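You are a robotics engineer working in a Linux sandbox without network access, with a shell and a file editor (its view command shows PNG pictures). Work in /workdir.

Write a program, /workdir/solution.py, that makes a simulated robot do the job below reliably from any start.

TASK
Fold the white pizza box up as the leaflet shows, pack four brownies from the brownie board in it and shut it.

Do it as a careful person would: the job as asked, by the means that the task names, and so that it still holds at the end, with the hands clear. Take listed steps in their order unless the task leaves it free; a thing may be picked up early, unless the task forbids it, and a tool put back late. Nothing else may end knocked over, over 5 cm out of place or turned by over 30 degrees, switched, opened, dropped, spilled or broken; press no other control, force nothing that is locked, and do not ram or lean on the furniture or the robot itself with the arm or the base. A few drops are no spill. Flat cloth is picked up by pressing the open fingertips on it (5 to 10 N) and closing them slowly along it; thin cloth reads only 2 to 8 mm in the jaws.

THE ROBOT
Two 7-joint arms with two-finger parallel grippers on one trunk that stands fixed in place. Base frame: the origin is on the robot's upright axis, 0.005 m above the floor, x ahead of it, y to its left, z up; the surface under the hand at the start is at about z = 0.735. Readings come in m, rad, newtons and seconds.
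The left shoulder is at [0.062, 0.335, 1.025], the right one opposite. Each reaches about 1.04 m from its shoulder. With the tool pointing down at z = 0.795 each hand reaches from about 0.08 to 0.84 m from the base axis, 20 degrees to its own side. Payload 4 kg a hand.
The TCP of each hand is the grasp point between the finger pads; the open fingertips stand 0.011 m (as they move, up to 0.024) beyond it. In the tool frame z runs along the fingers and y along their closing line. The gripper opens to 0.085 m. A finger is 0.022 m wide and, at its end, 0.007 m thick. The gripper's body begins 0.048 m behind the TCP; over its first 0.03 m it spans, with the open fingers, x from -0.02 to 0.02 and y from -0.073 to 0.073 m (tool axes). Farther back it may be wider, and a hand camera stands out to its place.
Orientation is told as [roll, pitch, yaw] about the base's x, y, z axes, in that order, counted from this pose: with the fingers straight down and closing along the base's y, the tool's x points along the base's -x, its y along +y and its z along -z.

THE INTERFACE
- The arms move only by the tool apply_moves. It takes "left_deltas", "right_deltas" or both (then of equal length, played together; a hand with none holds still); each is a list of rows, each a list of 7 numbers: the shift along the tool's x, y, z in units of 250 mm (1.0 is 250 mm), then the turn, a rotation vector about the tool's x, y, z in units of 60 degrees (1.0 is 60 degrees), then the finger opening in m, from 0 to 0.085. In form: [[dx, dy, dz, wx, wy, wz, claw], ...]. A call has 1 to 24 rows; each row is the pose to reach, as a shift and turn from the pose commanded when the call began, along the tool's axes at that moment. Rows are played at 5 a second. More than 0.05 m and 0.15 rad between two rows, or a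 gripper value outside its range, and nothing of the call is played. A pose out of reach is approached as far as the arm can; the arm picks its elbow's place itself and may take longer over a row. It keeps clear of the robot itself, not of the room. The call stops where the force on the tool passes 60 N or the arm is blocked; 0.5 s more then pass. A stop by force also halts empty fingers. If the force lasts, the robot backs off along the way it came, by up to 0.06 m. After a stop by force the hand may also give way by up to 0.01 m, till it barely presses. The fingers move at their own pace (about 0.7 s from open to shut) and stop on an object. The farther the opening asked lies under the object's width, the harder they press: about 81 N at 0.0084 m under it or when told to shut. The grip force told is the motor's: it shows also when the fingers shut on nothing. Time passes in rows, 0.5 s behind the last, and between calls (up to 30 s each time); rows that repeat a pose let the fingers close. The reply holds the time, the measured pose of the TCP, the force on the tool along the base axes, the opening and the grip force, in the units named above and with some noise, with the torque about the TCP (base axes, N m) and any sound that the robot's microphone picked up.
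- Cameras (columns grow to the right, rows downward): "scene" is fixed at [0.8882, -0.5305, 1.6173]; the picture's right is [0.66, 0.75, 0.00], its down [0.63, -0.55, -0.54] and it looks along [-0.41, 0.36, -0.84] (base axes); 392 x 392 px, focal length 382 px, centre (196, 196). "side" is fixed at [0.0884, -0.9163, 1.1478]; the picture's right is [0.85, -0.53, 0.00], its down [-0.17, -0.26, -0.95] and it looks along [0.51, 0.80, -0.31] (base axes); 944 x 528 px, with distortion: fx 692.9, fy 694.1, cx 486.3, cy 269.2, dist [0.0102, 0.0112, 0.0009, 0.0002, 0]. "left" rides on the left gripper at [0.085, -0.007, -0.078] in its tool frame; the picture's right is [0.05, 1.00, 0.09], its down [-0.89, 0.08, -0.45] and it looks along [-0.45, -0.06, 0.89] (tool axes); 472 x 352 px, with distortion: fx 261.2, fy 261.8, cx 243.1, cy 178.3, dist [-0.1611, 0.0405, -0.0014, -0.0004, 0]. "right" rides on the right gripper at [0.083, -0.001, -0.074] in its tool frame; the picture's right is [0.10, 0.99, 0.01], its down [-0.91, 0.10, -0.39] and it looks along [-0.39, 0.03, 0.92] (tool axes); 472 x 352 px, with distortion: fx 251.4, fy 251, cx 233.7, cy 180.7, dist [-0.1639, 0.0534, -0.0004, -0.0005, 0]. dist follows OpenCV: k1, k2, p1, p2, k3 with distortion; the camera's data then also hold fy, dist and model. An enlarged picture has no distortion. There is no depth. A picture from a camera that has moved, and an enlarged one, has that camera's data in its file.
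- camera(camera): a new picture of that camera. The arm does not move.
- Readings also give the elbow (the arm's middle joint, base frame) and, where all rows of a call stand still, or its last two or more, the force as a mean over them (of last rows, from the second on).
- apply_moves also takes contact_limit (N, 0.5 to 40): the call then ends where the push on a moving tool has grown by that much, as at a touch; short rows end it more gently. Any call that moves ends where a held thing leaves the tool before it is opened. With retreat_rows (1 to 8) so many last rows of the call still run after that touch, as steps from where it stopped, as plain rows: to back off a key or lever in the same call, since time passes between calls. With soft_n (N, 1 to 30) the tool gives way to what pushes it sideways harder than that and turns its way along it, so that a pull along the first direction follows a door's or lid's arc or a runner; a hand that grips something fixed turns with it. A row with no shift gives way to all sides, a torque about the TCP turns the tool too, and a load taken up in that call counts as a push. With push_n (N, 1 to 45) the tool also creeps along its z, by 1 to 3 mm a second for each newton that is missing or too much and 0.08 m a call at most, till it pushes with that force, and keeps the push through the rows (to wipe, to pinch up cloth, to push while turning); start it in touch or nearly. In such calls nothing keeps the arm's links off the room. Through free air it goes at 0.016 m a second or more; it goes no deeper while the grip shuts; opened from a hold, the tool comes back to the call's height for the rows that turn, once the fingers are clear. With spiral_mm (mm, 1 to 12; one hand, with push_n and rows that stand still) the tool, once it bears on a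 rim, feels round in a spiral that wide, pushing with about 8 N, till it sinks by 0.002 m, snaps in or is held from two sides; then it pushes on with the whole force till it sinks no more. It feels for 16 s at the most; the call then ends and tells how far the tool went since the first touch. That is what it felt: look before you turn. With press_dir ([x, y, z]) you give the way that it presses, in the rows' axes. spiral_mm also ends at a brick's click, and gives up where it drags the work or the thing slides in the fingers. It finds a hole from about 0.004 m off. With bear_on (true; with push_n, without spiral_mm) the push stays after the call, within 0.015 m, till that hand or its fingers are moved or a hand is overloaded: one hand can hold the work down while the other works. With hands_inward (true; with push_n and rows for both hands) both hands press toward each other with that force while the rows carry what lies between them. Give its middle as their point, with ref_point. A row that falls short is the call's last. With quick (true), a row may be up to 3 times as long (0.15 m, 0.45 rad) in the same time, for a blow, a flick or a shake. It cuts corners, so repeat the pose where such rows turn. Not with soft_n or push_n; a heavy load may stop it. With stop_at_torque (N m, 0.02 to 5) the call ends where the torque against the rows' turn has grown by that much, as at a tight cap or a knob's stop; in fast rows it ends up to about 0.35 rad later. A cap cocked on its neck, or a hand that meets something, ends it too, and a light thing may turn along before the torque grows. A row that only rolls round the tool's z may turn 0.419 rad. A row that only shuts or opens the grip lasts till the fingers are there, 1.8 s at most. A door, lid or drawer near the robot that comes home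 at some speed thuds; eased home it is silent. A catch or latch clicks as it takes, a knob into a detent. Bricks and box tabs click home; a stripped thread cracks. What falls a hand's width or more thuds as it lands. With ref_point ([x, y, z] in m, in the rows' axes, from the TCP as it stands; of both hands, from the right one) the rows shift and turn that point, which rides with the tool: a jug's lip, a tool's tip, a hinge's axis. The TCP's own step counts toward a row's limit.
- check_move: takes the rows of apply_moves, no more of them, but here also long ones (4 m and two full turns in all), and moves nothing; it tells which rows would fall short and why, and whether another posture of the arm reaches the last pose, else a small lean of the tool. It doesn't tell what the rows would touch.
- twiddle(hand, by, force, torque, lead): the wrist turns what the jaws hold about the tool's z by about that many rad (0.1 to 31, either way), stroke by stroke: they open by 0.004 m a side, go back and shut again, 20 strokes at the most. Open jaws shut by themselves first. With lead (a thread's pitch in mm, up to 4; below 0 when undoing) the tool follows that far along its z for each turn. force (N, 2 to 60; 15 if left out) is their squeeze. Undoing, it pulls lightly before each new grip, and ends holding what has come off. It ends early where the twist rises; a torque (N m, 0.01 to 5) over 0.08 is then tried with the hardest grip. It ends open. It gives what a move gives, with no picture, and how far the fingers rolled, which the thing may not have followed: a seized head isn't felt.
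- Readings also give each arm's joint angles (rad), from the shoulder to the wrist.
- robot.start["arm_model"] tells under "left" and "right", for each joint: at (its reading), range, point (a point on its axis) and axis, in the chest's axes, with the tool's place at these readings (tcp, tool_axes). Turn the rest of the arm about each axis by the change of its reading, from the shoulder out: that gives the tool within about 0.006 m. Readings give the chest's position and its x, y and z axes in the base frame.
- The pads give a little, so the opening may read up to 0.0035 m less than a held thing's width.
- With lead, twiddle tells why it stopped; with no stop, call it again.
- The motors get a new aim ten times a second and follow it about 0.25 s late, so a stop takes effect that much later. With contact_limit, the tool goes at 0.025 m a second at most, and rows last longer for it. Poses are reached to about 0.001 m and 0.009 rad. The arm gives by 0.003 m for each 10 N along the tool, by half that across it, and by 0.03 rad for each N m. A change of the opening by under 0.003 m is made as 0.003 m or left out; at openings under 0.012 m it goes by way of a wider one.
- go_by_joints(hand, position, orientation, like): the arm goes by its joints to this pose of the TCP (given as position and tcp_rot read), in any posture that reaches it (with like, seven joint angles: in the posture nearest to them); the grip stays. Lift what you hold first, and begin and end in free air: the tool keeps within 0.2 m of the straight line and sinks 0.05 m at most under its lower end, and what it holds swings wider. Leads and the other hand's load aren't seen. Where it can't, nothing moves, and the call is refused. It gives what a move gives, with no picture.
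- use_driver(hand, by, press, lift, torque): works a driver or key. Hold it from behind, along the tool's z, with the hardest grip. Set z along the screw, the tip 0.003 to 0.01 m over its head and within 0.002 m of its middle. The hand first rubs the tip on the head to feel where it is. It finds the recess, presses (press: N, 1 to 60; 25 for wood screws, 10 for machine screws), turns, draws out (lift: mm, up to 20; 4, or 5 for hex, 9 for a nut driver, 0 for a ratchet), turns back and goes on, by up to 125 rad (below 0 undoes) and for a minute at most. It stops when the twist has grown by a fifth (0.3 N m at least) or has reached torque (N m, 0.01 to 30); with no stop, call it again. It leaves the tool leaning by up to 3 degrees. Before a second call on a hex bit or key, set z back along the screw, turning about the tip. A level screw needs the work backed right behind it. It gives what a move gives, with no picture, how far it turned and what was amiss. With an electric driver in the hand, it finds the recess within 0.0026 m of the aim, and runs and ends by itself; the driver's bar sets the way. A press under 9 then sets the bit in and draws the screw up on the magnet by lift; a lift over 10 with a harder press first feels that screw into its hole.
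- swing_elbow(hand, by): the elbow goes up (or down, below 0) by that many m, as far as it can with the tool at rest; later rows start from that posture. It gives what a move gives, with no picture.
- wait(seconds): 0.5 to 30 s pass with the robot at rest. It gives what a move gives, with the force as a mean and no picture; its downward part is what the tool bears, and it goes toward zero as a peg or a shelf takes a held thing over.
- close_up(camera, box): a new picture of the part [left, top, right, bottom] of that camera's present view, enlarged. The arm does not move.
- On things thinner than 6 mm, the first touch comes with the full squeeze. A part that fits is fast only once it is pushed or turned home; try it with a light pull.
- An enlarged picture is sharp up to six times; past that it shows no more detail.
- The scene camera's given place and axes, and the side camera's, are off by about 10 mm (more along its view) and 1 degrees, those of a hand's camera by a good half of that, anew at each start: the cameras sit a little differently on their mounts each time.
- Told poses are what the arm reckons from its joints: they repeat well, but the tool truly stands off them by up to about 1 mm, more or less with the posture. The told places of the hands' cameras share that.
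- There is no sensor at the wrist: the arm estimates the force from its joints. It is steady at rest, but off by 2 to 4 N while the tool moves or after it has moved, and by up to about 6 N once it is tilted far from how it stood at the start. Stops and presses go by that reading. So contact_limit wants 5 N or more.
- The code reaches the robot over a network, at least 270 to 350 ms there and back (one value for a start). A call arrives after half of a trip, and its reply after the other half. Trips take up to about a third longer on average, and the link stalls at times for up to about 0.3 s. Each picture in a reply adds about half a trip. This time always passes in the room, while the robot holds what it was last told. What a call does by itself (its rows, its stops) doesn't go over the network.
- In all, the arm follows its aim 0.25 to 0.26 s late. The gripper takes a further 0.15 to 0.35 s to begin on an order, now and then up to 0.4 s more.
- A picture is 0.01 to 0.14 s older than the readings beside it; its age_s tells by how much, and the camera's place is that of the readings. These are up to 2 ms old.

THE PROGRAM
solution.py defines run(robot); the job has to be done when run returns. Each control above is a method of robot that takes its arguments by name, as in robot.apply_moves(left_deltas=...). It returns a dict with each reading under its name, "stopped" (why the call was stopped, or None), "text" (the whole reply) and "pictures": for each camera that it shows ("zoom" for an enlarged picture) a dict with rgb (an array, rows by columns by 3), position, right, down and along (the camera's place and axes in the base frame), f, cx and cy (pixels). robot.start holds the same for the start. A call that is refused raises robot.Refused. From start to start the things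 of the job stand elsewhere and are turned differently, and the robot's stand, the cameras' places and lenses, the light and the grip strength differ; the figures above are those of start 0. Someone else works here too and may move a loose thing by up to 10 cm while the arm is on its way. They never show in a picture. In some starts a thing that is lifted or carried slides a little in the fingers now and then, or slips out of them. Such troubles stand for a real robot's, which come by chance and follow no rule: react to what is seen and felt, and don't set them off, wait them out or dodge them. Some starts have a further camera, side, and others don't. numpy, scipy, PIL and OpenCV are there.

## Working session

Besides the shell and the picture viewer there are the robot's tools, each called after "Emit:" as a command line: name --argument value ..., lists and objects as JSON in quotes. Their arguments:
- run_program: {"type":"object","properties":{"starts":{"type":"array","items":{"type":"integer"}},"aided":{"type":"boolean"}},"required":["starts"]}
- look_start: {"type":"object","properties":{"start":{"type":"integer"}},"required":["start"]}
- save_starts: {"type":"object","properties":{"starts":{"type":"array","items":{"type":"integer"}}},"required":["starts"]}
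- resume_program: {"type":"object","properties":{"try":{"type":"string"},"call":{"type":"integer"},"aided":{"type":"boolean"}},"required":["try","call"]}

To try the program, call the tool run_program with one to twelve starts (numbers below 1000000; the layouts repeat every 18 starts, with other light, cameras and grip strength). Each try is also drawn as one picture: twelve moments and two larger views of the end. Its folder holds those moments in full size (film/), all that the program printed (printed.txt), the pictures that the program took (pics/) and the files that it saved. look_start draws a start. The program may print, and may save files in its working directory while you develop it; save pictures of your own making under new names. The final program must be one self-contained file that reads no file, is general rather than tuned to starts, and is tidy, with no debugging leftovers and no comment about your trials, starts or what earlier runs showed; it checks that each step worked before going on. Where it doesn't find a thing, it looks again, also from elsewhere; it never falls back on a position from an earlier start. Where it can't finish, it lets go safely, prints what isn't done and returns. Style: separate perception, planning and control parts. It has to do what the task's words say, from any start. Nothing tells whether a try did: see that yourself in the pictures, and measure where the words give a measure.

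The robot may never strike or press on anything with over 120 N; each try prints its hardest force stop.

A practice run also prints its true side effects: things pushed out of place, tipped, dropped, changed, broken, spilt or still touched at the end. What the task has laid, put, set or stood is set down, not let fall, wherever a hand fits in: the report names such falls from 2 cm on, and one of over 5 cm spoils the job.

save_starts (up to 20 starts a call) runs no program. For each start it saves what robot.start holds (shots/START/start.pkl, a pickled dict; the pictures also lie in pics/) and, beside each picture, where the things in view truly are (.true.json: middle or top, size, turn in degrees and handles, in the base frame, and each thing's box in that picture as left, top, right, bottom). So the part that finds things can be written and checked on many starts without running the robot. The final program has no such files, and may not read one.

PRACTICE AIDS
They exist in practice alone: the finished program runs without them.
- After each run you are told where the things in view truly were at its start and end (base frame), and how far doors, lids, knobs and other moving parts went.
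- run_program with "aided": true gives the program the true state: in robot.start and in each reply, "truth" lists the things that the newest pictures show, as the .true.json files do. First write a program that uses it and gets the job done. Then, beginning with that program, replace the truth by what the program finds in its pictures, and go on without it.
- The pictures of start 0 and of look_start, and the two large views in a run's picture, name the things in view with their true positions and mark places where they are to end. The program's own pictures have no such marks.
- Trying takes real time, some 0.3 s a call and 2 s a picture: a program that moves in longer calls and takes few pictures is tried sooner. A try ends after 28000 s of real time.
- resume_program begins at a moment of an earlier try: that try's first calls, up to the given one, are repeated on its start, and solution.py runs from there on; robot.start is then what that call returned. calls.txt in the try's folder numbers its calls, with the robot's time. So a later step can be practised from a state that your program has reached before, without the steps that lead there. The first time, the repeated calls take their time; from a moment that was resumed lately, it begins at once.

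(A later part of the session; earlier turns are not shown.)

```bash
cd /workdir && cat dev/src/4_job.py
```

```text
# -------------------------------------------------------------------------- the job

HOLDING_FORCE = 36.0
STATION_PLAY = 25.0
SEARCH_AREA = ((250, -300), (800, 500))

# A brownie is squeezed by a share of its width that grows with the number of slips; a quarter would break it.
SQUEEZES = (0.1, 0.125, 0.15, 0.165, 0.175, 0.175, 0.185)


class Job:
    def __init__(self, robot):
        self.arms = Arms(robot)
        self.box = self.table = self.station = None
        self.views = []
        self.marks = dict(FLAT_PARTS)
        self.headroom = {"left": 110, "right": 110}
        self.survey_shifts = itertools.cycle([(0, 0, 0), (-30, -90, 30), (30, 60, 30)])
        self.brownie_sizes = []
        self.slips = 0

    # Looking

    def survey(self):
        """Finds the blank, corrects the cameras' mounts by it and maps the table."""
        arms, views, shift = self.arms, [], next(self.survey_shifts)
        for hand in HANDS:
            arms.mounts[hand][:] = 0
            arms.unwind(hand, survey_poses(hand, shift)[1])
        for left, right in zip(*(survey_poses(hand, shift) for hand in HANDS)):
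            arms.travel(left=left, right=right)
            views += [arms.look(hand) for hand in HANDS]
        rough, _ = search_shape(views, FLAT_BLANK, *SEARCH_AREA, 740, range(-180, 180, 3))
        self.box, agreement = fit_shape(views, FLAT_BLANK, rough, (20, 12, 6, 3), 10, True)
        if agreement < 0.4:
            raise Failure("the flat box isn't found")
        for hand in HANDS:
            for height, swing, lean in ((170, 80, 0), (260, 0, 25), (170, -80, 0)):
                arms.travel(**{hand: hover_pose(hand, self.box.at((0, 40, 0)), height, swing, lean),
                               OTHER[hand]: rest_pose(OTHER[hand])})
                views.append(arms.look(hand))
        self.box, agreement = fit_shape(views, FLAT_BLANK, self.box, (12, 6, 3), 10, True)
        if agreement < 0.75:
            raise Failure("the pictures of the flat box don't agree")
        self.feel_table()
        table = Table(views, self.box)
        table.board = find_board(views[2:6], table)
        self.table = table
        self.locate()

    def feel_table(self):
        pose = self.box.hand(0, 0, CARD, -60 - self.box.yaw)
        self.approach(left=pose, right=rest_pose("right"))
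        self.arms.press("left", pose, 14)
        self.box = self.box.sub(0, 0, self.box.local(self.arms.pose("left").tips)[2] - CARD + PAD_GIVE)

    def locate(self):
        """Finds the box anew by the edges that are still where the blank has them, or by its rim."""
        shape = edges(*self.marks.values())
        most_turn, middle = (180, 70) if "lid" in self.marks else (42, 45)
        for height in (230, 280, 250, 230):
            self.approach(**lookout_poses(self.box.at((0, middle, 0)), height))
            self.views = [self.arms.look(hand) for hand in HANDS]
            place, self.agreement = fit_shape(self.views, shape, self.box, (12, 6, 3))
            if self.agreement > 0.55:
                self.box = place
                return
            x, y, z = self.box.origin
            rough, _ = search_shape(self.views, shape, (x - 150, y - 150), (x + 150, y + 150), z,
                                    self.box.yaw + np.arange(-most_turn, most_turn + 1, 3))
            place, agreement = fit_shape(self.views, shape, rough, (12, 6, 3))
            if agreement > 0.4:
                self.box = place
        raise Failure("the box isn't found again")

    def box_in_place(self):
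        self.glance = share_seen([self.arms.look(hand) for hand in HANDS], edges(*self.marks.values()), self.box, 4)
        return self.glance > 0.3

    # Common moves

    def clear(self, *hands):
        for hand in hands:
            self.arms.rise(hand, self.box.origin[2] + self.headroom[hand])

    def approach(self, **goals):
        """Brings hands over these poses, high enough to pass over the box."""
        self.clear(*goals)
        heights = {hand: self.box.local(goal.tips)[2] for hand, goal in goals.items()}
        self.arms.travel(**{hand: goal.shifted(UP * max(self.headroom[hand] - heights[hand], 0))
                            for hand, goal in goals.items()})

    def get_ready(self, work):
        holding = pressing_pose(self.box, *best_stance(self.table, self.box, work))
        self.approach(**{work.hand: work.parts[0](self.box)[0].poses[0], OTHER[work.hand]: holding})
        return holding

    def begin(self, work):
        """One hand holds the box down, the other is ready over its first pose."""
        holding = self.get_ready(work)
        if not self.box_in_place():
            self.locate()
            holding = self.get_ready(work)
        self.arms.press(OTHER[work.hand], holding, HOLDING_FORCE)

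    def do(self, work, pinches=()):
        """Does a work and looks at the box. The parts numbered in `pinches` have to end with card in the fingers."""
        self.begin(work)
        for number, part in enumerate(work.parts):
            self.arms.play(work.hand, part(self.box))
            if number in pinches:
                self.expect_width(work.hand, CARD)
        self.clear(work.hand)
        self.locate()

    def pinches(self, hand, width):
        return -1.7 < self.arms.pose(hand).opening - width < 2.5

    def expect_width(self, hand, width):
        if not self.pinches(hand, width):
            raise Failure("the card isn't between the fingers as it should be")

    def slide_to_station(self):
        """Slides the box to where the next folds need it, unless it is there."""
        if self.station is None or apart(self.box, self.station.place) < STATION_PLAY:
            return
        goal, outline, grips = self.station
        grip, places = sliding_way(self.table, grips, outline, self.box, goal)
        hand = grip.hand
        self.approach(**{hand: grip.pose(self.box, 26), OTHER[hand]: rest_pose(OTHER[hand])})
        self.arms.move(**{hand: [grip.pose(self.box, 26)]})
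        self.arms.move(**{hand: [grip.pose(self.box)] * 4})
        self.expect_width(hand, grip.thickness)
        self.arms.move(20, **{hand: [grip.pose(place, lift=1) for place in places] + [grip.pose(goal)]})
        self.arms.move(**{hand: [grip.pose(goal, 26)] * 4})
        self.box = goal
        self.locate()
        if apart(self.box, goal) > STATION_PLAY:
            raise Failure("the box hasn't come along")

    def let_go(self):
        """Opens the fingers a little and lifts both hands off the work, the one that holds it down last."""
        for hand in sorted(HANDS, key=lambda hand: self.arms.force(hand)[2]):
            pose = self.arms.pose(hand)
            self.arms.move(**{hand: [pose.opened(min(pose.opening + 14, 85) if pose.opening > 1 else 0)] * 3})
            if self.box is not None:
                self.clear(hand)

    def attempt(self, step, *details, tries=5):
        """Does a step, and does it again from a fresh look if it fails."""
        for number in range(tries):
            try:
                if number:
                    self.let_go()
                if number and self.table is not None:
                    self.locate()
                self.slide_to_station()
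                return step(*details)
            except Failure as failure:
                if number == tries - 1:
                    raise
                print("Trying again: %s." % failure)

    # The leaflet's steps

    def find_things(self):
        self.attempt(self.survey)

    def raise_side(self, sides):
        """Raises the handiest of these side walls, and leaves only that one in the list."""
        side, work = best_side(self.table, self.box, sides)
        sides[:] = [side]
        self.marks.pop(side, None)
        self.do(work)
        if side_angle(self.views, self.box, side) < 65:
            raise Failure("a side wall doesn't stand")
        return side

    def raise_sides(self):
        first = self.attempt(self.raise_side, list(BOTH))
        works = [side_work(-first, near_hand(-first), 90), ears_work(-1), ears_work(1), FRONT_WORK]
        goal = best_place(self.table, works, BLANK_OUTLINE, range(-115, -70, 10))
        self.station = Station(goal, BLANK_OUTLINE, side_grips(first))
        self.attempt(self.raise_side, [-first])

    def fold_ears_of(self, side):
        self.do(ears_work(side))
        self.note = [round(float(ear_contrast(self.views, self.box, side, end)), 2) for end in BOTH]
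        if min(ear_contrast(self.views, self.box, side, end) for end in BOTH) < 0.18:
            raise Failure("an ear isn't folded in")

    def fold_ears(self):
        for side in BOTH:
            self.attempt(self.fold_ears_of, side)

    def see_front(self):
        self.approach(right=front_frame(self.box).hand(85, 0, 110, -90))
        self.note = front_angles(self.views + [self.arms.look("right")], self.box)
        return self.note

    def lift_front(self):
        self.do(FRONT_WORK._replace(parts=[front_lift_strokes]))
        wall, bend = self.see_front()
        if on_inner_wall(wall, bend, INNER_WALL)[1] < 28 or bend < wall - 20:
            raise Failure("the front's creases aren't broken")

    def roll_front(self):
        rolling = partial(front_roll_strokes, start=self.see_front())
        self.begin(FRONT_WORK._replace(parts=[rolling]))
        self.arms.play("right", rolling(self.box))

    def pinch_front(self):
        self.begin(FRONT_WORK._replace(parts=[front_pinch_strokes]))
        self.arms.play("right", front_pinch_strokes(self.box))

    def seat_tabs(self):
        """From the front held between the fingers, works its tabs into their slots and presses them home."""
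        def height():
            return self.box.local(self.arms.pose("right").tips)[2]

        for _ in range(3):
            if self.arms.pose("right").opening > 3 * CARD + 0.9:
                self.arms.play("right", front_rock_strokes(self.box, height()))
        self.expect_width("right", 3 * CARD)
        self.arms.play("right", front_slot_strokes(self.box, height()))
        for stroke in front_click_strokes(self.box):
            if self.arms.heard.count("click") < 2:
                self.arms.play("right", [stroke])

    def front_stands(self):
        self.note = share_seen(self.views, FRONT_RIM, self.box, 5)
        return self.note > 0.75

    def lock_front(self):
        if self.front_stands():
            self.pinch_front()
        else:
            self.arms.heard = ""
            self.roll_front()
        self.seat_tabs()
        self.clear("right")
        self.locate()
        if "click" not in self.arms.heard:
            raise Failure("the tabs haven't clicked in")

    def fold_front(self):
        del self.marks["front"]
        self.attempt(self.lift_front)
        self.attempt(self.lock_front)
        self.marks.update(TRAY_PARTS)

    def see_lid(self):
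        self.note = lid_angles(self.views, self.box)
        return self.note

    def lift_lid(self):
        self.do(lid_work() if self.marks.pop("lid", None) else lid_work(self.see_lid()), [0])
        if self.see_lid().slope < 64:
            raise Failure("the lid doesn't stand")

    def raise_lid(self):
        works = [lid_work(), wing_work(-1), wing_work(1), FLAP_WORK, PACKING_WORK, SHUTTING_WORK]
        goal = best_place(self.table, works, TRAY_OUTLINE, range(-40, 25, 10))
        self.station = Station(goal, TRAY_OUTLINE, TRAY_GRIPS)
        self.headroom["left"] = 225
        self.attempt(self.lift_lid)

    def fold_wing(self, side):
        creased = self.see_lid().wings[side] > 48
        self.do(wing_work(side, creased), [] if creased else [0])
        if self.see_lid().wings[side] < 83:
            raise Failure("a wing of the lid isn't square to it")

    def fold_flap(self):
        self.do(FLAP_WORK, [0])
        if self.see_lid().flap < 28:
            raise Failure("the lid's flap isn't creased")

    def fold_lid_flaps(self):
        for side in BOTH:
            self.attempt(self.fold_wing, side)
        self.attempt(self.fold_flap)

    # The brownies

    def look_down_on(self, spot):
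        self.approach(right=overhead_pose(spot), left=rest_pose("left"))
        return self.arms.look("right")

    def see_tray(self):
        self.locate()
        self.slide_to_station()
        return TrayView(self.look_down_on(self.box.origin), self.box)

    def seek_brownies(self, wanted):
        """The brownies outside the box: those on the board and, if it is short of them, those round about."""
        found = []
        for spot in search_spots(self.table.board.place.origin, self.box.origin):
            if len(found) < wanted:
                found += [brownie for brownie in loose_brownies(self.look_down_on(spot), self.table, self.box)
                          if all(apart(brownie.place, other.place, 0) > 35 for other in found)]
        self.brownie_sizes += [brownie.size for brownie in found]
        return found

    def close_in(self, brownie):
        """Hovers right over a brownie and gives its place as seen from there."""
        place = brownie.place
        for _ in range(3):
            aim, hover = place, brownie_pose(place, RIM, 85)
            self.approach(right=hover)
            self.arms.move(20, right=[hover])
            view = self.arms.look("right")
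            seen = fit_block([view], aim.origin, BROWNIE_HEIGHT, BROWNIE_SIZES, 14)
            place = Frame(seen.place.origin, aim.yaw + wrap(seen.place.yaw - aim.yaw, 90))
            self.note = (brownie, Block(place, seen.size))
            if covers_place(view, place) and apart(place, aim, 25) < 10:
                return place
        raise Failure("the brownie isn't where it was")

    def take(self, place, size):
        """Closes the fingers on a soft brownie, no farther than it needs; gives their opening."""
        def astride(opening):
            return brownie_pose(place, 0, opening)

        self.arms.move(right=[brownie_pose(place, RIM, size + 15)] * 3)
        if self.arms.move(12, touch=8, right=[astride(size + 15)]):
            raise Failure("a finger meets something beside the brownie")
        opening = size * (1 - SQUEEZES[min(self.slips, len(SQUEEZES) - 1)])
        self.arms.move(right=[astride(size + 8)] * 4)
        # Two short steps keep the force low, and after a slightly wider order the jaws don't squeeze on.
        self.arms.move(right=[astride(opening + 4.8)] * 3 + [astride(opening)] * 3 + [astride(opening + 0.5)] * 6)
        return opening + 0.5

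    def lift(self, place, opening):
        """Lifts a brownie a little and watches it; one that creeps out of the fingers is set down again."""
        before = self.arms.look("right")
        self.arms.move(5, right=[brownie_pose(place, LIFT, opening)] * 20)
        self.note = slip_between(before, self.arms.look("right"), place)
        if self.note > 2.5:
            self.slips += 1
            self.arms.move(5, right=[brownie_pose(place, 0, opening)])
            raise Failure("the brownie slips in the fingers")

    def expect_held(self):
        if self.arms.grip_force("right", 1) < 0.9 and self.arms.grip_force("right", 5) < 0.3:
            self.slips += 1
            raise Failure("the brownie has left the fingers")

    def pack_one(self, brownie, berth, others):
        place = self.close_in(brownie)
        size = np.median(self.brownie_sizes) + 2.2
        raised = grip_raise(self.table, Block(place, size))
        place, box = place.sub(0, 0, raised), self.box.sub(0, 0, raised)
        obstacles = [(tray_block(box), RIM), (self.table.board, BOARD_HEIGHT + raised)]
        obstacles += [(other, BROWNIE_HEIGHT + raised) for other in others if apart(other.place, brownie.place, 0) > 10]
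        opening = self.take(place, size)
        self.lift(place, opening)
        self.arms.move(25, right=carrying_way(self.arms.commanded["right"], box, berth, obstacles))
        self.expect_held()
        self.arms.play("right", laying_strokes(self.box, berth, opening))
        self.arms.move(right=[self.arms.commanded["right"].opened(size + 6)] * 3)
        self.clear("right")

    def pack(self):
        empty = tray = self.attempt(self.see_tray)
        for _ in range(22):
            free = [berth for berth in BERTHS if not tray.holds(berth, empty)]
            if not free:
                return
            packed = [Block(self.box.sub(*berth, CARD), np.mean(BROWNIE_SIZES)) for berth in BERTHS if berth not in free]
            astray = [brownie for brownie in tray.brownies(empty)
                      if all(beyond_block(other, brownie.place.origin) > 12 for other in packed)]
            try:
                loose = self.seek_brownies(len(free))
                choice, others = astray if astray and len(loose) < len(free) else loose, packed + astray + loose
                if not choice:
                    raise Failure("no brownie is found")
                self.pack_one(best_grasp(self.table, self.box, choice, others), free[0], others)
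            except Failure as failure:
                print("Trying again: %s." % failure)
                self.let_go()
            tray = self.attempt(self.see_tray)
        raise Failure("not all four brownies are in the box")

    # The lid

    def is_shut(self):
        """An open lid hides the back rim from in front, and one that is ajar the front rim from behind."""
        self.note = [share_seen(self.views, BACK_RIM, self.box, 5)]
        if self.note[0] < 0.6:
            return False
        self.arms.travel(left=self.box.hand(0, 70, 150, 90, 85, 15, 90), right=rest_pose("right"))
        self.note.append(share_seen([self.arms.look("left")], FRONT_RIM, self.box, 5))
        return self.note[1] > 0.6

    def lay_lid(self):
        turns = shutting_turns(self.box)
        self.approach(**{hand: stroke.poses[0] for hand, stroke in turns[:2]})
        for hand, stroke in turns:
            self.arms.play(hand, [stroke])
        self.locate()
        if not self.is_shut():
            raise Failure("the lid isn't shut")

    def shut(self):
        self.attempt(self.lay_lid, tries=2)
        self.approach(**{hand: rest_pose(hand) for hand in HANDS})


def run(robot):
    job = Job(robot)
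    steps = [("finding the box and the brownies", job.find_things), ("raising the side walls", job.raise_sides),
             ("folding the ears in", job.fold_ears), ("locking the front wall", job.fold_front),
             ("raising the lid", job.raise_lid), ("folding the lid's flaps", job.fold_lid_flaps),
             ("packing the brownies", job.pack), ("shutting the box", job.shut)]
    try:
        while steps:
            steps[0][1]()
            del steps[0]
        print("The box is folded, packed and shut.")
    except (Failure, robot.Refused) as failure:
        print("Stopped: %s. Not done: %s." % (failure, ", ".join(name for name, _ in steps)))
        with contextlib.suppress(Failure, robot.Refused):
            job.let_go()
```

```bash
cd /workdir && cat dev/src/2b_folds.py
```

```text
# The folds. A flap's frame lies on its crease, with x pointing outward along the flat flap.

def pressing_pose(box, x, y, camera, lean, toward):
    """Shut fingers, their lowest corner on the box's floor."""
    corner = 11 * abs(cosd(camera - toward)) + 7 * abs(sind(camera - toward))
    return box.hand(x, y, CARD + corner * sind(lean), camera, 0, lean, toward)


def side_strokes(box, side, camera):
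    """A pad lifts the side wall by its edge, then folds it far over, so that it springs back upright."""
    flap = box.sub(side * SIDE_X, 0, yaw=outward(side))
    bite, radius = SIDE - 10.5, 0.7 * SIDE

    def pad(x, z):
        return flap.hand(x, 0, z + 0.7, camera - outward(side), 60, 6, 0, pad=0)

    over = [pad(SIDE, 2), pad(0.75 * SIDE, 0.41 * SIDE), pad(0.5 * SIDE, 0.58 * SIDE)]
    over += [pad(radius * cosd(a) + 1.5 * sind(a), 1.5 + radius * sind(a) - 1.5 * cosd(a))
             for a in np.linspace(90, 155, 5)]
    return [Stroke([pad(SIDE + 8, 70), pad(SIDE + 8, 8)]),
            Stroke([pad(SIDE + 8, -3), pad(bite, -3), pad(bite, -3)], 5),
            Stroke([pad(bite * cosd(a), (bite + 2) * sind(a)) for a in np.linspace(6, 55, 9)], 6),
            Stroke([pad(SIDE + 6, 23), pad(SIDE + 6, 3)], 12),
            Stroke(over, 9, dwell=6),
            Stroke(over[-2:2:-1] + [pad(0.5 * SIDE, radius + 5), pad(0.5 * SIDE, 80)], 15)]


def ear_strokes(box, side, end):
    """Shut fingers fold an ear far in, from where it springs back square, or to lean on the front wall."""
    slope, far = 77, 170 if end > 0 else 140

    def behind(angle, up=16):
        thick = 1.5 + 11 * abs(sind(angle)) + 7 * abs(cosd(angle))
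        along, inward = 36 * cosd(angle) + thick * sind(angle), 36 * sind(angle) - thick * cosd(angle)
        return box.hand(side * (SIDE_X + up * cosd(slope) - inward * sind(slope)), end * (EAR_Y + along),
                        1.5 + up * sind(slope) + inward * cosd(slope) / 2, 90, 0, 12, outward(side))

    return [Stroke([behind(-20, 70), behind(-20)]),
            Stroke([behind(a) for a in np.linspace(0, 90, 7)], 10),
            Stroke([behind(a) for a in np.linspace(90, far, 7)] + [behind(far)] * 3, 10),
            Stroke([behind(a) for a in np.linspace(far, 90, 4)] + [behind(90, 80)], 15)]


def upright_strokes(box, side):
    """Pushes a side wall back upright after its ears were folded."""
    flap = box.sub(side * SIDE_X, 0, yaw=outward(side))

    def tips(x, z):
        return flap.hand(x, 0, z, 90 - outward(side))

    return [Stroke([tips(30, 85), tips(30, 30)]), Stroke([tips(7, 30), tips(7, 30), tips(25, 30)], 8),
            Stroke([tips(30, 90)])]


def behind_edge(wall, bend, overlap):
    """Where an upright finger ends that touches the inner wall from behind."""
    (edge_x, edge_z), (x, z) = (on_inner_wall(wall, bend, INNER_WALL - short) for short in (0, overlap))
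    return (x, z) if x > edge_x else (edge_x, edge_z - overlap)


def front_lift_strokes(box):
    """A pad lifts the front's free edge and breaks its creases, that of the inner wall the more."""
    flap, length = front_frame(box), WALL + INNER_WALL

    def pad(x, z, lean=7):
        return flap.hand(x, 0, z + 0.7, -90, 50, lean, 0, pad=0)

    def on_edge(wall, bend, bite, lean):
        x, z = behind_edge(wall, bend, 3.5)
        return pad(x - bite, z, lean)

    way = [(3, 4, 10, 7), (6, 11, 10, 7), (9, 22, 9, 7), (13, 36, 7, 2), (19, 52, 5, -4), (28, 70, 3, -10),
           (34, 82, 3, -12)]
    return [Stroke([pad(length + 8, 90), pad(length + 8, 8)]),
            Stroke([pad(length + 8, -3), pad(length - 10, -3), pad(length - 10, -3)], 5),
            Stroke([pad(length - 11, 15), pad(length - 10, 5), pad(length + 3, 4), pad(length + 3, -1),
                    pad(length - 10, -1)], 4),
            Stroke([on_edge(*stage) for stage in way], 8),
            Stroke([pad(35, 75, -5), pad(80, 75, 0), pad(80, 110, 0)], 20)]


def front_roll_strokes(box, start=(12, 36)):
    """Stands the front up from these angles; then one pad backs it and the other rolls its inner wall over the ears."""
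    def inner_pad(x, z, opening=0, lean=0):
        return front_frame(box).hand(x, 0, z, -90, opening, lean, 0, pad=180)

    def shut_behind(wall, bend, gap=-2, overlap=7.5):
        x, z = behind_edge(wall, bend, overlap)
        return inner_pad(x + 7 + gap, z)

    def astride(inner, outer):
        span = np.subtract(outer, inner)
        return inner_pad(*inner, np.linalg.norm(span), -heading(span))

    ready = shut_behind(*start, 16, 12)
    way = [(start[0] + share * (79 - start[0]), bend) for share, bend in ((0.25, 58), (0.45, 74), (0.7, 83), (1, 89))]
    strokes = [Stroke([ready.shifted(55 * UP)] * 4 + [ready], 20),
               Stroke([shut_behind(*start, -4, 12)] + [shut_behind(*angles) for angles in way], 7),
               Stroke([inner_pad(-25, 53, opening) for opening in [*range(4, 49, 4), 48]]),
               Stroke([astride((-25, 52), (21, 38))], 7),
               Stroke([astride((-25, 52), (11, 38))] * 3 + [astride((-34, 51), (2, 37))], 4),
               Stroke([astride((-34, 42), (3, 35))], 4)]
    # An open fingertip curls if it is dragged, so it keeps to one spot of the card till that is steep.
    for angle, radius in ((15, 27.5), (30, 28), (45, 29), (56, 30), (63, 33), (63, 37)):
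        x, z = -6.5 - radius * cosd(angle) - 1.5 * sind(angle), 42 - radius * sind(angle)
        strokes.append(Stroke([astride((x, z), (4, min(z, 33)))] * 2, 5))
    # Leaning outward lifts the tabs over the floor.
    return strokes + [Stroke([inner_pad(2 - opening, 8, opening, lean)] * 3, 5)
                      for opening, lean in ((25, 0), (22, 1), (18, 3), (14, 5), (10, 7), (6, 0))]


def front_pinch_strokes(box):
    """Takes the standing front between the fingers again."""
    def astride(z, opening):
        return front_frame(box).hand(-3, 0, z, -90, opening)

    return [Stroke([astride(80, 50), astride(8, 50)], 15), Stroke([astride(8, 6)] * 3)]


def front_rock_strokes(box, height):
    """Pulls a little and rocks the squeezing fingers, which walks tabs on that stick on the floor."""
    return [Stroke([front_frame(box).hand(-3, 0, height + 4, -90, 4, lean, 0)] * 2, 5) for lean in (0, 6, 12, 0)]


def front_slot_strokes(box, height):
    """Leaning in, the squeezing pads shear the tabs into their slots; the inner one draws them on as it lets go."""
    flap = front_frame(box)

    def inner_pad(x, z, opening=18, lean=12):
        return flap.hand(x, 0, z, -90, opening, lean, 180, pad=180)

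    return [Stroke([flap.hand(lean / 5 - 3, 0, height - lean / 4, -90, 4, lean, 180) for lean in (4, 8, 12, 12)]),
            Stroke([inner_pad(-1, height - 3)] * 3 + [inner_pad(-1, height - 9)] * 3 + [inner_pad(-11, height - 6)], 2),
            Stroke([inner_pad(-16, 12, 26, 0)] * 3 + [inner_pad(-16, 76, 26, 0)])]


def front_click_strokes(box):
    """Shut fingers press ever harder on the top of the front."""
    def tips(z):
        return front_frame(box).hand(-7, 0, z, -90)

    return [Stroke([tips(70)] * 4 + [tips(52)]), *(Stroke([tips(z)], 4) for z in range(44, 20, -4))]


def lid_lift_strokes(box, lid=Lid(0, 0, 0, {})):
    """A pad lifts the lid by its edge from how it lies till it stands, and the fingers take hold of it."""
    flap, length = box.sub(0, END_Y, yaw=90), LID + FLAP
    bite = length - 7 - np.clip(0.8 * (lid.flap - 10), 0, 38)

    def pad(x, z, lean=7):
        return flap.hand(x, 0, z + 0.8, -90, 44, lean, 0, pad=0)

    def on_lid(wall, slope, along=bite):
        wall = max(wall, lid.wall)
        return WALL * cosd(wall) + along * cosd(slope), WALL * sind(wall) + along * sind(slope) - 1

    x, z = on_lid(0, lid.slope)
    beyond, below = on_lid(0, lid.slope, length)[0] + 8 + lid.slope / 4, max(z - 9, -3)
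    way = [(2, 5), (4, 12), (5, 22), (4, 35), (2, 50), (2, 62), (3, 75), (6, 90, bite - 3)]
    standing = lid_frame(box, max(8, lid.wall), 90)
    return [Stroke([pad(beyond, below + 93), pad(beyond, below + 11)]),
            Stroke([pad(beyond, below), pad(x, below), pad(x, below)], 5),
            *(Stroke([pad(*on_lid(*stage))], 10 + stage[1] / 10) for stage in way if stage[1] > lid.slope),
            Stroke([pad(*on_lid(8, 90, 132), 4), pad(*on_lid(8, 89, 125), 0)], 20),
            Stroke([standing.hand(0, 1.5 - gap / 2, 125, 0, gap) for gap in (30, 20, 10)]
                   + [standing.hand(0, 0, 125, 0, 1)] * 4)]


def back_wall_strokes(box):
    """Pulls the held lid forward till the back wall stands, and lets both spring back."""
    def holding(wall, slope, opening=1, up=125):
        return lid_frame(box, wall, slope).hand(0, 0, up, 0, opening)

    return [Stroke([holding(25, 90), holding(45, 90), holding(60, 93)], 10),
            Stroke([holding(75, 97), holding(92, 100)], 10),
            Stroke([holding(70, 88), holding(50, 80)] + [holding(50, 80, 40)] * 4, 20),
            Stroke([holding(45, 70, 40), holding(45, 70, 40, 200)], 20)]


LID_AT_REST = (38.5, 72)


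def wing_pinch(box, side, angle, opening, up=105):
    wing = lid_frame(box, *LID_AT_REST).sub(side * WING_X, 0, yaw=-side * angle)
    return wing.hand(side * 28, 0, up, 0, opening, 15, outward(side))


def wing_grasp_strokes(box, side):
    return [Stroke([box.hand(side * 112, 160, 215, 0, 50)] + [wing_pinch(box, side, 0, 50, up) for up in (138, 105)]),
            Stroke([wing_pinch(box, side, 0, 1)] * 2)]


def wing_turn_strokes(box, side):
    """Turns the held wing in as far as the fingers fit, and lets it go."""
    def turning(start, end, count):
        return [wing_pinch(box, side, angle, 1) for angle in np.linspace(start, end, count)]

    return [Stroke(turning(0, 60, 9)), Stroke(turning(60, 125, 9)),
            Stroke(turning(125, 60, 5) + [wing_pinch(box, side, 60, 25)] * 2 + [wing_pinch(box, side, 60, 25, 200)])]


def across_wing(box, side, out, front, up=116, back=1.5, opening=None, lean=25, away=0):
    """One pad behind the lid near a wing's crease, the other by `out` and `front` from it, on the wing."""
    span = np.array([out / cosd(lean), front])
    width = np.linalg.norm(span)
    axes = turn("y", side * lean) @ turn("z", side * np.degrees(np.arctan2(*span)))
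    pivot = lid_frame(box, LID_AT_REST[0] + 8, 90).sub(side * (WING_X - 20 + away), back, up, axes=axes)
    return pivot.hand(side * 11, -width / 2, 0, 0, width if opening is None else opening)


def wing_flatten_strokes(box, side):
    """Squeezes a wing flat against the lid, from where it springs back square."""
    def across(*place, **more):
        return across_wing(box, side, *place, **more)

    def folding(start, end, count):
        return [across(20 + 26 * cosd(a) + 1.5 * sind(a), 1.5 + 26 * sind(a) - 1.5 * cosd(a))
                for a in np.linspace(start, end, count)]

    return [Stroke([across(50, 35, up, 58, lean=0, away=55) for up in (170, 116)]
                   + [across(50, 35, 116, 58), across(50, 35), across(46, 24), across(46, 24)]),
            Stroke(folding(55, 100, 7)), Stroke(folding(100, 140, 6)),
            Stroke([across(0, 14), across(0, 8), across(0, 7, opening=3)])]


def wing_release_strokes(box, side):
    return [Stroke([across_wing(box, side, 0, 7, opening=50), across_wing(box, side, 15, 60, back=45),
                    across_wing(box, side, 15, 60, 190, 60, lean=0, away=10)])]


def flap_pinch(box, share, angle, opening, up=12):
    """On the lid's flap, with the lid laid back by a share of the way that keeps the hand upright."""
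    wall, slope = np.array(LID_AT_REST) * (1 - share) + np.array([28, 50]) * share
    return lid_frame(box, wall, slope).sub(-40, 0, LID, axes=turn("x", angle)).hand(0, 0, up, 0, opening)


def flap_grasp_strokes(box):
    return [Stroke([flap_pinch(box, 0, 0, 50, 60), flap_pinch(box, 0, 0, 50)]), Stroke([flap_pinch(box, 0, 0, 1)] * 2)]


def flap_turn_strokes(box):
    """Creases the flap only so far that its spring later holds the lid shut."""
    return [Stroke([flap_pinch(box, t, 100 * t, 1) for t in np.linspace(0, 1, 11)]),
            Stroke([flap_pinch(box, t, 50 + 50 * t, 1) for t in np.linspace(1, 0, 6)]),
            Stroke([flap_pinch(box, 0, 50, 30)] * 2 + [flap_pinch(box, 0, 50, 30, 60)])]


BERTHS = [(-35, 37), (35, 37), (-35, -23), (35, -23)]
GRIP_HEIGHT, LIFT = 4.0, 10.0


def brownie_pose(place, height, opening):
    """The fingers astride a brownie's place, closing along its x."""
    return place.hand(0, 2, GRIP_HEIGHT + height, 90, opening, 8, -90)


def carrying_way(start, box, berth, obstacles):
    """To above the berth, just high enough over the table and the obstacles, given as blocks with their heights."""
    def lifted(pose):
        tops = [block.place.origin[2] + height - max(beyond_block(block, pose.tips) - 50, 0) for block, height in obstacles]
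        return pose.shifted(UP * (max(box.origin[2], *tops) + LIFT + GRIP_HEIGHT - pose.tips[2]))

    goal = brownie_pose(box.sub(*berth), LIFT, start.opening)
    return [lifted(pose) for pose in [start] + divided(start, free_way("right", start, goal), 15)]


def laying_strokes(box, berth, opening):
    place = box.sub(*berth, CARD)
    return [Stroke([brownie_pose(place, height, opening) for height in (RIM, 12)], 20),
            Stroke([brownie_pose(place, 0.5, opening)], 5)]


def shutting_turns(box):
    """Strokes of both hands in turn: the left backs the back wall and leads the lid, the right tucks its flap in."""
    ajar = 156

    def front(y, z, lean):
        return box.hand(0, y - 7 * cosd(lean), z - 7 * sind(lean), 0, 0, lean, -90)

    def back(y, z, lean):
        return box.hand(0, y + 7 * cosd(lean), z - 7 * sind(lean), 0, 0, lean, 90)

    def astride_hinge(slope, away=0):
        return box.hand(0, 79 + away, 35 + away / 2, 0, 65, 189 - slope, 90, pad=90)

    def on_lid(opening, lean):
        return box.hand(0, 24.5, 70.5, 0, opening, lean, 90, pad=-90)

    def on_flap(slope, bend, gap=1.5):
        angle = slope + bend
        return front(END_Y + 1.5 + LID * cosd(slope) + 24 * cosd(angle) + gap * sind(angle),
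                     WALL + 1.5 + LID * sind(slope) + 24 * sind(angle) - gap * cosd(angle), 27)

    return [("left", Stroke([back(250, 220, 0), back(230, 44, 3)])),
            ("right", Stroke([front(-100, 90, 45), front(-100, 32, 50), front(-79, 32, 50)])),
            # The wall comes up before the lid comes over, or the wings would catch on the ears.
            ("left", Stroke([back(171, 44, 14), back(132, 46, 22), back(110, 48, 28), back(90, 56, 30), back(70, 59, 30)], 8)),
            ("left", Stroke([back(63, 54.5, 22), on_lid(0, 20)], 6)),
            ("left", Stroke([on_lid(opening, 20) for opening in range(5, 86, 5)] + [on_lid(85, 20)] * 2
                            + [on_lid(opening, 33) for opening in (85, 80, 75, 70)] + [astride_hinge(ajar)] * 3)),
            ("right", Stroke([front(-125, 36, 50), front(-125, 115, 30), on_flap(ajar, 48, 20)], 20)),
            ("right", Stroke([on_flap(ajar, bend) for bend in (48, 62, 76, 90, 104, 117)], 4)),
            ("right", Stroke([on_flap(162, 117), on_flap(167, 115)], 4)),
            ("left", Stroke([astride_hinge(174)], 3)),
            ("right", Stroke([front(-75, 58, 30), front(-75, 85, 30), front(-42, 85, 30)], 15)),
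            ("right", Stroke([front(-42, 45, 30)], 5)),
            ("left", Stroke([astride_hinge(174, 25)], 15)),
            ("right", Stroke([front(-42, 110, 30), front(-100, 130, 45)]))]
```

```bash
cd /workdir && cat dev/src/0_geometry.py dev/src/3_control.py
```

```text
"""Fold the pizza box as the leaflet shows, pack four brownies in it and shut it.

Lengths are in mm and angles in degrees. The box's frame lies on the table under the
middle of its floor, with y toward the lid, x toward the right side wall and z up.
"""
import contextlib
import copy
import itertools
import re
from collections import namedtuple
from functools import partial

import cv2
import numpy as np
from scipy import ndimage
from scipy.optimize import least_squares
from scipy.spatial.distance import cdist
from scipy.spatial.transform import Rotation

# ------------------------------------------------------------------------- geometry

HANDS = ("left", "right")
OTHER = {"left": "right", "right": "left"}
BOTH = (-1, 1)
TOOL_DOWN = np.diag([-1.0, 1.0, -1.0])
UP = np.array([0.0, 0.0, 1.0])


def cosd(angle):
    return np.cos(np.radians(angle))


def sind(angle):
    return np.sin(np.radians(angle))


def wrap(angle, period=360):
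    return (angle + period / 2) % period - period / 2


def heading(vector):
    return np.degrees(np.arctan2(vector[..., 1], vector[..., 0]))


def turn(axis, angle):
    """Matrix of a turn about the axis "x", "y" or "z"."""
    i, j = {"x": (1, 2), "y": (2, 0), "z": (0, 1)}[axis]
    matrix = np.eye(3)
    matrix[i, i] = matrix[j, j] = cosd(angle)
    matrix[j, i] = sind(angle)
    matrix[i, j] = -matrix[j, i]
    return matrix


def tip_reach(opening):
    """How far the fingertips stand beyond the TCP at this opening."""
    return np.sqrt(57.15 ** 2 - (opening / 2 - 4.9) ** 2) - 32.5


class Pose(namedtuple("Pose", "tcp axes opening")):
    """Place, axes and finger opening of a hand."""

    @property
    def tips(self):
        return self.tcp + self.axes[:, 2] * tip_reach(self.opening)

    def shifted(self, by):
        return self._replace(tcp=self.tcp + by)

    def opened(self, opening):
        return self._replace(opening=opening)

    def spheres(self, body=True):
        """Middles and radii of spheres that cover the fingers, and the rest of the hand."""
        half, tip = self.opening / 2, tip_reach(self.opening)
        finger = [(half + 5, tip - 8, 14), (half + 8, tip - 28, 16), (half + 20, tip - 52, 24), (48, -66, 27)]
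        local = [(0, side * y, z, r) for y, z, r in finger for side in (-1, 1)]
        if body:
            local += [(0, 0, -z, 52) for z in range(95, 330, 45)] + [(85, 0, -78, 32), (55, 0, -140, 48)]
        local = np.array(local, float)
        return self.tcp + local[:, :3] @ self.axes.T, local[:, 3]


class Frame:
    """An origin and axes in the base frame."""

    def __init__(self, origin=(0, 0, 0), yaw=0.0, axes=None):
        self.origin = np.array(origin, float)
        self.axes = turn("z", yaw) if axes is None else axes

    @property
    def yaw(self):
        return heading(self.axes[:, 0])

    def at(self, points):
        return self.origin + np.asarray(points, float) @ self.axes.T

    def local(self, points):
        return (np.asarray(points, float) - self.origin) @ self.axes

    def sub(self, x, y, z=0.0, yaw=0.0, axes=None):
        return Frame(self.at((x, y, z)), axes=self.axes @ (turn("z", yaw) if axes is None else axes))

    def hand(self, x, y, z, camera, opening=0.0, lean=0.0, toward=0.0, pad=None):
        """Pose with the fingertips at x, y, z and the hand's camera on the heading `camera`.

        The wrist leans by `lean` to the heading `toward`. With `pad`, the point is the
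        pad's edge of the finger on that heading instead of the middle between the fingers.
        """
        axes = self.axes @ turn("z", toward) @ turn("y", lean) @ turn("z", camera - toward + 180) @ TOOL_DOWN
        offset = np.array([0.0, 0.0, tip_reach(opening)])
        if pad is not None:
            offset[1] = np.sign(axes[:, 1] @ self.axes @ (cosd(pad), sind(pad), 0)) * opening / 2
        return Pose(self.at((x, y, z)) - axes @ offset, axes, opening)


def apart(one, other, radius=150):
    """How far two places of one thing differ, with their turn counted at this radius."""
    shift = np.linalg.norm((one.origin - other.origin)[:2])
    return shift + radius * np.radians(abs(wrap(one.yaw - other.yaw)))


class Failure(Exception):
    """A step could not be done."""


# The blank: creases and panels.
CARD = 3.0
SIDE_X, END_Y, EAR_Y, WING_X = 86.5, 76.5, 73.2, 81.7
SIDE, WALL, INNER_WALL, LID, FLAP = 43.5, 43.0, 47.5, 141.8, 35.7
RIM = 45.0

# Cut edges of the blank's right half, from the front to the back.
FRONT_CUT = [(0, -167.8), (29, -167.8), (31, -170.7), (63, -170.7), (65, -167.8), (81, -167.8), (84, -130)]
SIDE_CUT = [(90, -129.4), (118, -129.4), (128, -109), (128, -75), (130, -74),
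            (130, 74), (128, 75), (128, 104), (118, 124.2), (95, 124.2)]
LID_CUT = [(95, 131), (100.5, 135.6), (117.2, 163.6), (117.2, 243), (83, 256.8), (83, 263),
           (77.5, 263), (65.7, 298.2), (0, 298.2)]

# Cut edges of the lid's flaps, out from their creases and along them.
WING_OUTLINE = np.array([(18.8, 16.1), (35.5, 44.1), (35.5, 123.5), (1.3, 137.3)])
FLAP_OUTLINE = np.array([(1.7, -77.5), (36.9, -65.7), (36.9, 0), (36.9, 65.7), (1.7, 77.5)])


def outward(side):
    return 90 - 90 * side


def front_frame(box):
    """On the front wall's crease, with x pointing outward."""
    return box.sub(0, -END_Y, yaw=-90)


def on_inner_wall(wall, bend, along, back=1.5):
    """A point on the inner wall's back, with the front wall at one angle and the inner wall bent by another."""
    angle = wall + bend
    return (WALL * cosd(wall) + along * cosd(angle) + back * sind(angle),
            1.5 + WALL * sind(wall) + along * sind(angle) - back * cosd(angle))


def lid_frame(box, wall, slope):
    """On the lid's crease, with z up the lid and y out of its back; both angles count from lying flat."""
    return box.sub(0, END_Y + WALL * cosd(wall), 1.5 + WALL * sind(wall), axes=turn("x", slope - 90))


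def mirrored_outline(corners):
    half = np.array([(x, y, 0) for x, y in corners], float)
    half = np.vstack([np.linspace(a, b, int(np.linalg.norm(b - a) // 20) + 2)[1:] for a, b in zip(half, half[1:])])
    return np.vstack([half, half[::-1] * (-1, 1, 1)])


BLANK_OUTLINE = mirrored_outline(FRONT_CUT + SIDE_CUT + LID_CUT)
TRAY_OUTLINE = mirrored_outline([(0, -79), (90, -79), (90, 120)] + LID_CUT)


# The other things, with the range of their sides.
BROWNIE_HEIGHT, BROWNIE_SIZES = 26.0, (41, 54)
BOARD_HEIGHT, BOARD_SIZES = 12.0, (176, 226)
STAND_HEIGHT = 280.0
PAD_GIVE = 0.5

# -------------------------------------------------------------------------- control

ELBOW_UP = [0, 0.5, 0, 1.6, 0, 1, 0]


class Arms:
    """Moves the hands through poses in the base frame, and takes pictures."""

    def __init__(self, robot):
        self.robot, self.reply = robot, robot.start
        self.commanded = {hand: self.pose(hand) for hand in HANDS}
        self.wanted = dict(self.commanded)
        self.mounts = {name: np.zeros(6) for name in ("scene",) + HANDS}
        self.heard = ""

    def pose(self, hand):
        axes = Rotation.from_euler("xyz", self.reply[hand + "_tcp_rot"]).as_matrix() @ TOOL_DOWN
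        opening = float(np.clip(self.reply[hand + "_width"] * 1000, 0, 85))
        return Pose(np.array(self.reply[hand + "_position"]) * 1000, axes, opening)

    def force(self, hand):
        return np.array(self.reply[hand + "_ft_force"])

    def grip_force(self, hand, readings):
        """The mean of several readings, since a light grip is hardly above their noise."""
        forces = [self.reply[hand + "_grip_force"]]
        while len(forces) < readings:
            self.wait(0.5)
            forces.append(self.reply[hand + "_grip_force"])
        return np.mean(forces)

    def look(self, camera):
        picture = self.robot.camera(camera=camera)["pictures"][camera]
        return View(camera, picture, self.mounts[camera], {hand: self.pose(hand) for hand in HANDS})

    def wait(self, seconds):
        self.reply = self.robot.wait(seconds=seconds)

    def rows(self, hand, poses):
        start = self.commanded[hand]
        return [[*((pose.tcp - start.tcp) @ start.axes / 250),
                 *(Rotation.from_matrix(start.axes.T @ pose.axes).as_rotvec() / np.radians(60)),
                 float(pose.opening) / 1000] for pose in poses]

    def move(self, step=40, touch=None, **ways):
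        """Leads the hands through their poses, `step` at most in a row.

        With `touch`, ends at a push of that many newtons and tells whether there was one.
        """
        paths = {hand: divided(self.commanded[hand], way, step) for hand, way in ways.items()}
        options = {"contact_limit": touch} if touch else {}
        for _ in range(max(map(len, paths.values())) + 8):
            for hand in HANDS:
                if hand not in paths and self.wanted[hand] is not self.commanded[hand]:
                    paths[hand] = [self.wanted[hand]]
            paths = {hand: divided(self.commanded[hand], path, 45) for hand, path in paths.items()}
            count = max(map(len, paths.values()))
            paths = {hand: path + path[-1:] * (count - len(path)) for hand, path in paths.items()}
            played = self.send({hand: path[:24] for hand, path in paths.items()}, options)
            if self.reply["stopped"] and "left the tool" not in self.reply["text"]:
                self.wanted.update({hand: self.commanded[hand] for hand in (ways if touch else HANDS)})
                if touch:
                    return True
                raise Failure("an arm was stopped: %s" % self.reply["stopped"])
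            if played >= count:
                return False
            paths = {hand: path[played:] for hand, path in paths.items()}
        raise Failure("an arm keeps stopping")

    def send(self, paths, options):
        """Plays one call, keeps track of the commanded poses and tells how many rows are behind."""
        self.reply = self.robot.apply_moves(
            **{hand + "_deltas": self.rows(hand, path) for hand, path in paths.items()}, **options)
        self.heard += self.reply.get("heard") or ""
        stop = re.search(r"stopped in row (\d+)", self.reply["text"])
        shortfalls = re.findall(r"(left|right) hand out of reach.*?row (\d+)", self.reply["text"])
        played = min([len(path) for path in paths.values()] + [int(row) for _, row in shortfalls])
        for hand, path in paths.items():
            self.commanded[hand] = self.wanted[hand] = path[played - 1]
        if stop or self.reply["stopped"]:
            self.commanded = {hand: self.pose(hand).opened(self.wanted[hand].opening) for hand in HANDS}
            return (int(stop.group(1)) if stop else played) - 1
        for hand, _ in shortfalls:
            aim = self.wanted[hand]
            self.commanded[hand] = self.wanted[hand] = self.pose(hand).opened(aim.opening)
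            if len(divided(self.commanded[hand], [aim], 15, 0.2)) > 1:
                raise Failure("the %s hand can't reach its place" % hand)
        return played + bool(shortfalls)

    def play(self, hand, strokes):
        for stroke in strokes:
            self.move(stroke.step, **{hand: stroke.poses})
            if stroke.dwell:
                self.wait(stroke.dwell)

    def travel(self, **goals):
        """Through free air, the wrists turning the way round that their joints allow."""
        self.move(**{hand: free_way(hand, self.commanded[hand], goal) for hand, goal in goals.items()})

    def rise(self, hand, level):
        """Eases any push, then goes straight up till the fingertips are at this level."""
        pose = self.commanded[hand]._replace(tcp=self.pose(hand).tcp)
        if pose.tips[2] < level - 3:
            self.move(25, **{hand: [pose, pose, pose.shifted(UP * (level - pose.tips[2]))]})

    def press(self, hand, pose, force):
        """Pushes straight down on what lies under the fingertips in this pose."""
        self.move(**{hand: [pose.shifted(6 * UP)]})
        unloaded = self.force(hand)
        missing = 0.6 * force * UP
        for _ in range(4):
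            pose = pose.shifted(-arm_give(hand, pose) @ missing)
            self.move(5, **{hand: [pose]})
            missing = force * UP - (self.force(hand) - unloaded)
            if np.linalg.norm(missing) < 3.5:
                break
        if missing[2] > 0.6 * force:
            raise Failure("the %s hand finds nothing to press on" % hand)

    def unwind(self, hand, goal):
        """Goes to a pose in free air with the elbow up and the wrist in the middle of its range."""
        try:
            self.reply = self.robot.go_by_joints(
                hand=hand, position=list(goal.tcp / 1000), like=ELBOW_UP,
                orientation=list(Rotation.from_matrix(goal.axes @ TOOL_DOWN).as_euler("xyz")))
        except self.robot.Refused:
            self.travel(**{hand: goal})
            return
        reached = self.pose(hand) if self.reply["stopped"] else goal
        self.commanded[hand] = self.wanted[hand] = reached.opened(self.wanted[hand].opening)
```

```bash
cd /workdir && cat dev/dbg.py dev/lg.py; python3 dev/lg.py 117_64 0 52
```

```text
import pickle,sys,traceback
np.set_printoptions(suppress=True,precision=1,linewidth=200)
def things(r):
    t=r.get('truth') or []
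    return t['things'] if isinstance(t,dict) else t
SEEN={}; SHOTS=[]; JOB=[None]; TRUE={}; NCALL=[0]
def log(*a):
    with open('log.txt','a') as f: print(*a,file=f)
def ang(r):
    o=[]
    for t in things(r):
        k=''.join(w[0] for w in t['name'][16:].split()).upper()
        if 'now' in t and abs(t['now']-SEEN.get(k,0))>=2.5: o.append(k+'=%d'%t['now']); SEEN[k]=t['now']
        if t['name']=='white pizza box': TRUE['box']=Frame(np.array(t['centre'])*1000-[0,0,1.5],t['yaw']); TRUE['tilt']=t['tilt']
    return ' '.join(sorted(o))
def err():
    j=JOB[0]
    if j.box is None or 'box' not in TRUE: return ''
    return 'e(%.1f %.1f %.1f %.1f)'%(*j.box.local(TRUE['box'].origin),wrap(TRUE['box'].yaw-j.box.yaw))+(' tilt%d'%TRUE['tilt'] if TRUE['tilt']>1 else '')
def _look(self,camera):
    r=self.robot.camera(camera=camera); picture=r['pictures'][camera]
    hands={h:self.pose(h) for h in HANDS}
    f=sys._getframe(1); names=[]
    while f and len(names)<8: names.append(f.f_code.co_name); f=f.f_back
    pickle.dump(dict(name=camera,picture=picture,hands={h:tuple(p) for h,p in hands.items()},truth=things(r),mount=self.mounts[camera].copy(),time=self.reply['time'],who=names,marks=list(JOB[0].marks),box=getattr(JOB[0],'box',None) and (JOB[0].box.origin,JOB[0].box.yaw)),open('v%03d.pkl'%len(SHOTS),'wb'))
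    SHOTS.append(1); self.reply=dict(self.reply,truth=r.get('truth'))
    return View(camera,picture,self.mounts[camera],hands)
Arms.look=_look
class Counted:
    def __init__(s,r): s.r=r; s.start=r.start; s.Refused=r.Refused
    def __getattr__(s,n):
        def call(**k):
            NCALL[0]+=1; r=getattr(s.r,n)(**k)
            notes=[l[:170] for l in r['text'].split('\n') if any(w in l for w in('stopped in','out of reach','leant'))]
            if notes or r.get('heard'): log('  ! c%d'%NCALL[0],*notes,r.get('heard') or '')
            return r
        return call
def traced(cls,name,extra=lambda s,*a,**k:''):
    f=getattr(cls,name)
    def g(s,*a,**k):
        try: return f(s,*a,**k)
        finally:
            A=JOB[0].arms; x=ang(A.reply)
            try: log('c%d t%d v%d %s'%(NCALL[0],A.reply['time'],len(SHOTS),name),extra(s,*a,**k),err(),x)
            except Exception as e: log('c%d'%NCALL[0],name,'?',e)
    setattr(cls,name,g)
def ints(v): return ','.join('%d'%round(x) for x in v)
place=lambda s,*a,**k:ints([*s.box.origin,s.box.yaw])
BR=[]
def brownies():
    b=[t for t in things(JOB[0].arms.reply) if t['name']=='brownie']
    return b
def berr(k):
    b=brownies()
    if not b: return '?'
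    t=min(b,key=lambda t:np.linalg.norm(np.array(t['centre'])*1000-k.place.origin))
    return '(%s y%d s%.1f/%d t%d)'%(ints(k.place.local(np.array(t['centre'])*1000)),wrap(t['yaw']-k.place.yaw,90),k.size,t['size'][0]*1000,t.get('tilt',0))
traced(Job,'survey',place); traced(Job,'slide_to_station',place)
traced(Job,'locate',lambda s,*a,**k:'%.2f'%s.agreement)
traced(Job,'begin',lambda s,w:ints(s.arms.force(OTHER[w.hand]))+' gl%.2f'%s.glance)
for n in ('fold_ears_of','see_front','front_stands','is_shut'): traced(Job,n,lambda s,*a:np.round(s.note,2).tolist())
traced(Job,'close_in',lambda s,*a:berr(s.note[0])+berr(s.note[1]))
traced(Job,'see_lid',lambda s,*a:ints([*s.note[:3],*s.note[3].values()]))
traced(Job,'take',lambda s,p,z:'sq%.1f '%(z-s.arms.pose('right').opening)+berr(Block(p,z)))
traced(Job,'lift',lambda s,p,z:'%.1f g%.1f'%(s.note,s.arms.reply['right_grip_force'])+berr(Block(p,s.arms.pose('right').opening)))
_gf=Arms.grip_force
def gf(s,h,n): s.gf=_gf(s,h,n); return s.gf
Arms.grip_force=gf
traced(Arms,'grip_force',lambda s,h,n:'%.1f'%s.gf+berr(Block(Frame(s.pose(h).tips-4*UP,heading(s.pose(h).axes[:,0])-90),s.pose(h).opening)))
traced(Arms,'play',lambda s,h,*a:'%s w%.1f g%d'%(h[0],s.pose(h).opening,s.reply[h+'_grip_force'])+(' z%d '%JOB[0].box.local(s.pose(h).tips)[2]+tab(JOB[0]) if sys._getframe(2).f_code.co_name in('seat_tabs','roll_front','pinch_front') else ''))
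_print=print
def print(*a,**k):
    _print(*a,**k)
    if 'file' not in k: log('PRINT c%d'%NCALL[0],*a)
def front(j,hand='right'):
    A=j.arms; d={}
    for t in things(A.reply):
        k=''.join(w[0] for w in t['name'][16:].split()).upper()
        if 'now' in t: d[k]=t['now']
    ang(A.reply); f=front_frame(j.box); p=A.pose(hand)
    e=[f.local(p.tips+s*p.axes[:,1]*p.opening/2) for s in BOTH]; e.sort(key=lambda v:v[0])
    return 'c%d in(%.0f %.0f) out(%.0f %.0f) F(%s) g%d FW%s WT%s IW%s E%s %s'%(NCALL[0],e[0][0],e[0][2],e[1][0],e[1][2],ints((A.force(hand)@f.axes)[::2]),A.reply[hand+'_grip_force'],*[round(d.get(k,-99)) for k in ('FW','WT','IW','RFE')],err())
def each(j,strokes):
    for s in strokes:
        j.arms.move(s.step,right=s.poses); _print(front(j))
def true_angles(j,look='scene'):
    d={}
    for t in things(j.arms.robot.r.camera(camera=look) if look else j.arms.reply):
        k=''.join(w[0] for w in t['name'][16:].split()).upper()
        if 'now' in t: d[k]=round(t['now'])
    return d
def lidstate(j,keys=('BW','L','LF','LLW','RLW'),look=None):
    d=true_angles(j,look); A=j.arms; ang(A.reply)
    return ' '.join('%s%s'%(k,d.get(k,'?')) for k in keys)+' w%.1f F(%s) '%(A.pose('left').opening,ints(A.force('left')@j.box.axes))+err()
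def tab(j):
    A=j.arms; d={}
    for t in things(A.reply):
        k=''.join(w[0] for w in t['name'][16:].split()).upper()
        if 'now' in t: d[k]=t['now']
    a=np.cumsum([d.get(k,-99) for k in ('FW','WT','IW')]); L=np.array([43,6.5,43.9])
    f=front_frame(j.box)
    return '%.1f/%.1f/%.1f tab(%.2f %.2f) w%.1f F(%s) %s'%(*[d.get(k,-99) for k in ('FW','WT','IW')],L@cosd(a),1.5+L@sind(a),A.pose('right').opening,ints((A.force('right')@f.axes)[::2]),A.reply.get('heard') or '')
def rows(j,poses,step=3):
    for p in poses:
        j.arms.move(step,right=[p]*2); _print(tab(j))
import sys,re
# lg.py run_start from to [pattern]
L=open('/workdir/runs/%s/log.txt'%sys.argv[1].replace('_','_start')).read().split('\n')
a,b=int(sys.argv[2]),int(sys.argv[3]); pat=sys.argv[4] if len(sys.argv)>4 else ''
c=0;o=[];last=None
for l in L:
    m=re.search(r'\bc(\d+)',l); c=int(m.group(1)) if m else c
    if a<=c<=b and re.search(pat,l):
        l=re.sub(r' t\d+ v',' v',l,count=1); m=re.search(r'e\((\S+) (\S+) \S+ (\S+)\)',l)
        if m:
            e='e(%d %d %d)'%tuple(round(float(x)) for x in m.groups()); l=l.replace(m.group(0),e if e!=last else ''); last=e
        l=l.replace('the held thing left the tool; the commanded pose is now the measured one','left').replace(', approached as far as the arm can','').replace(' (1 is at the shoulder)','').replace('Trying again: ','').replace(', ',',')
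        o.append(re.sub(' +',' ',l.strip())[:170])
print(' | '.join(o))
c0 slide_to_station ? 'NoneType' object has no attribute 'origin' | c31 v14 locate 0.90 e(1 -1 0) | c31 v14 survey 559,70,730,-117 | c31 v14 slide_to_station 559,70,730,-117 | c38 v16 begin -2,1,33 gl1.00 | c45 v16 play l w60.4 g0 | c51 v18 locate 0.79 e(0 -1 0) | PRINT c51 a side wall doesn't stand.
```

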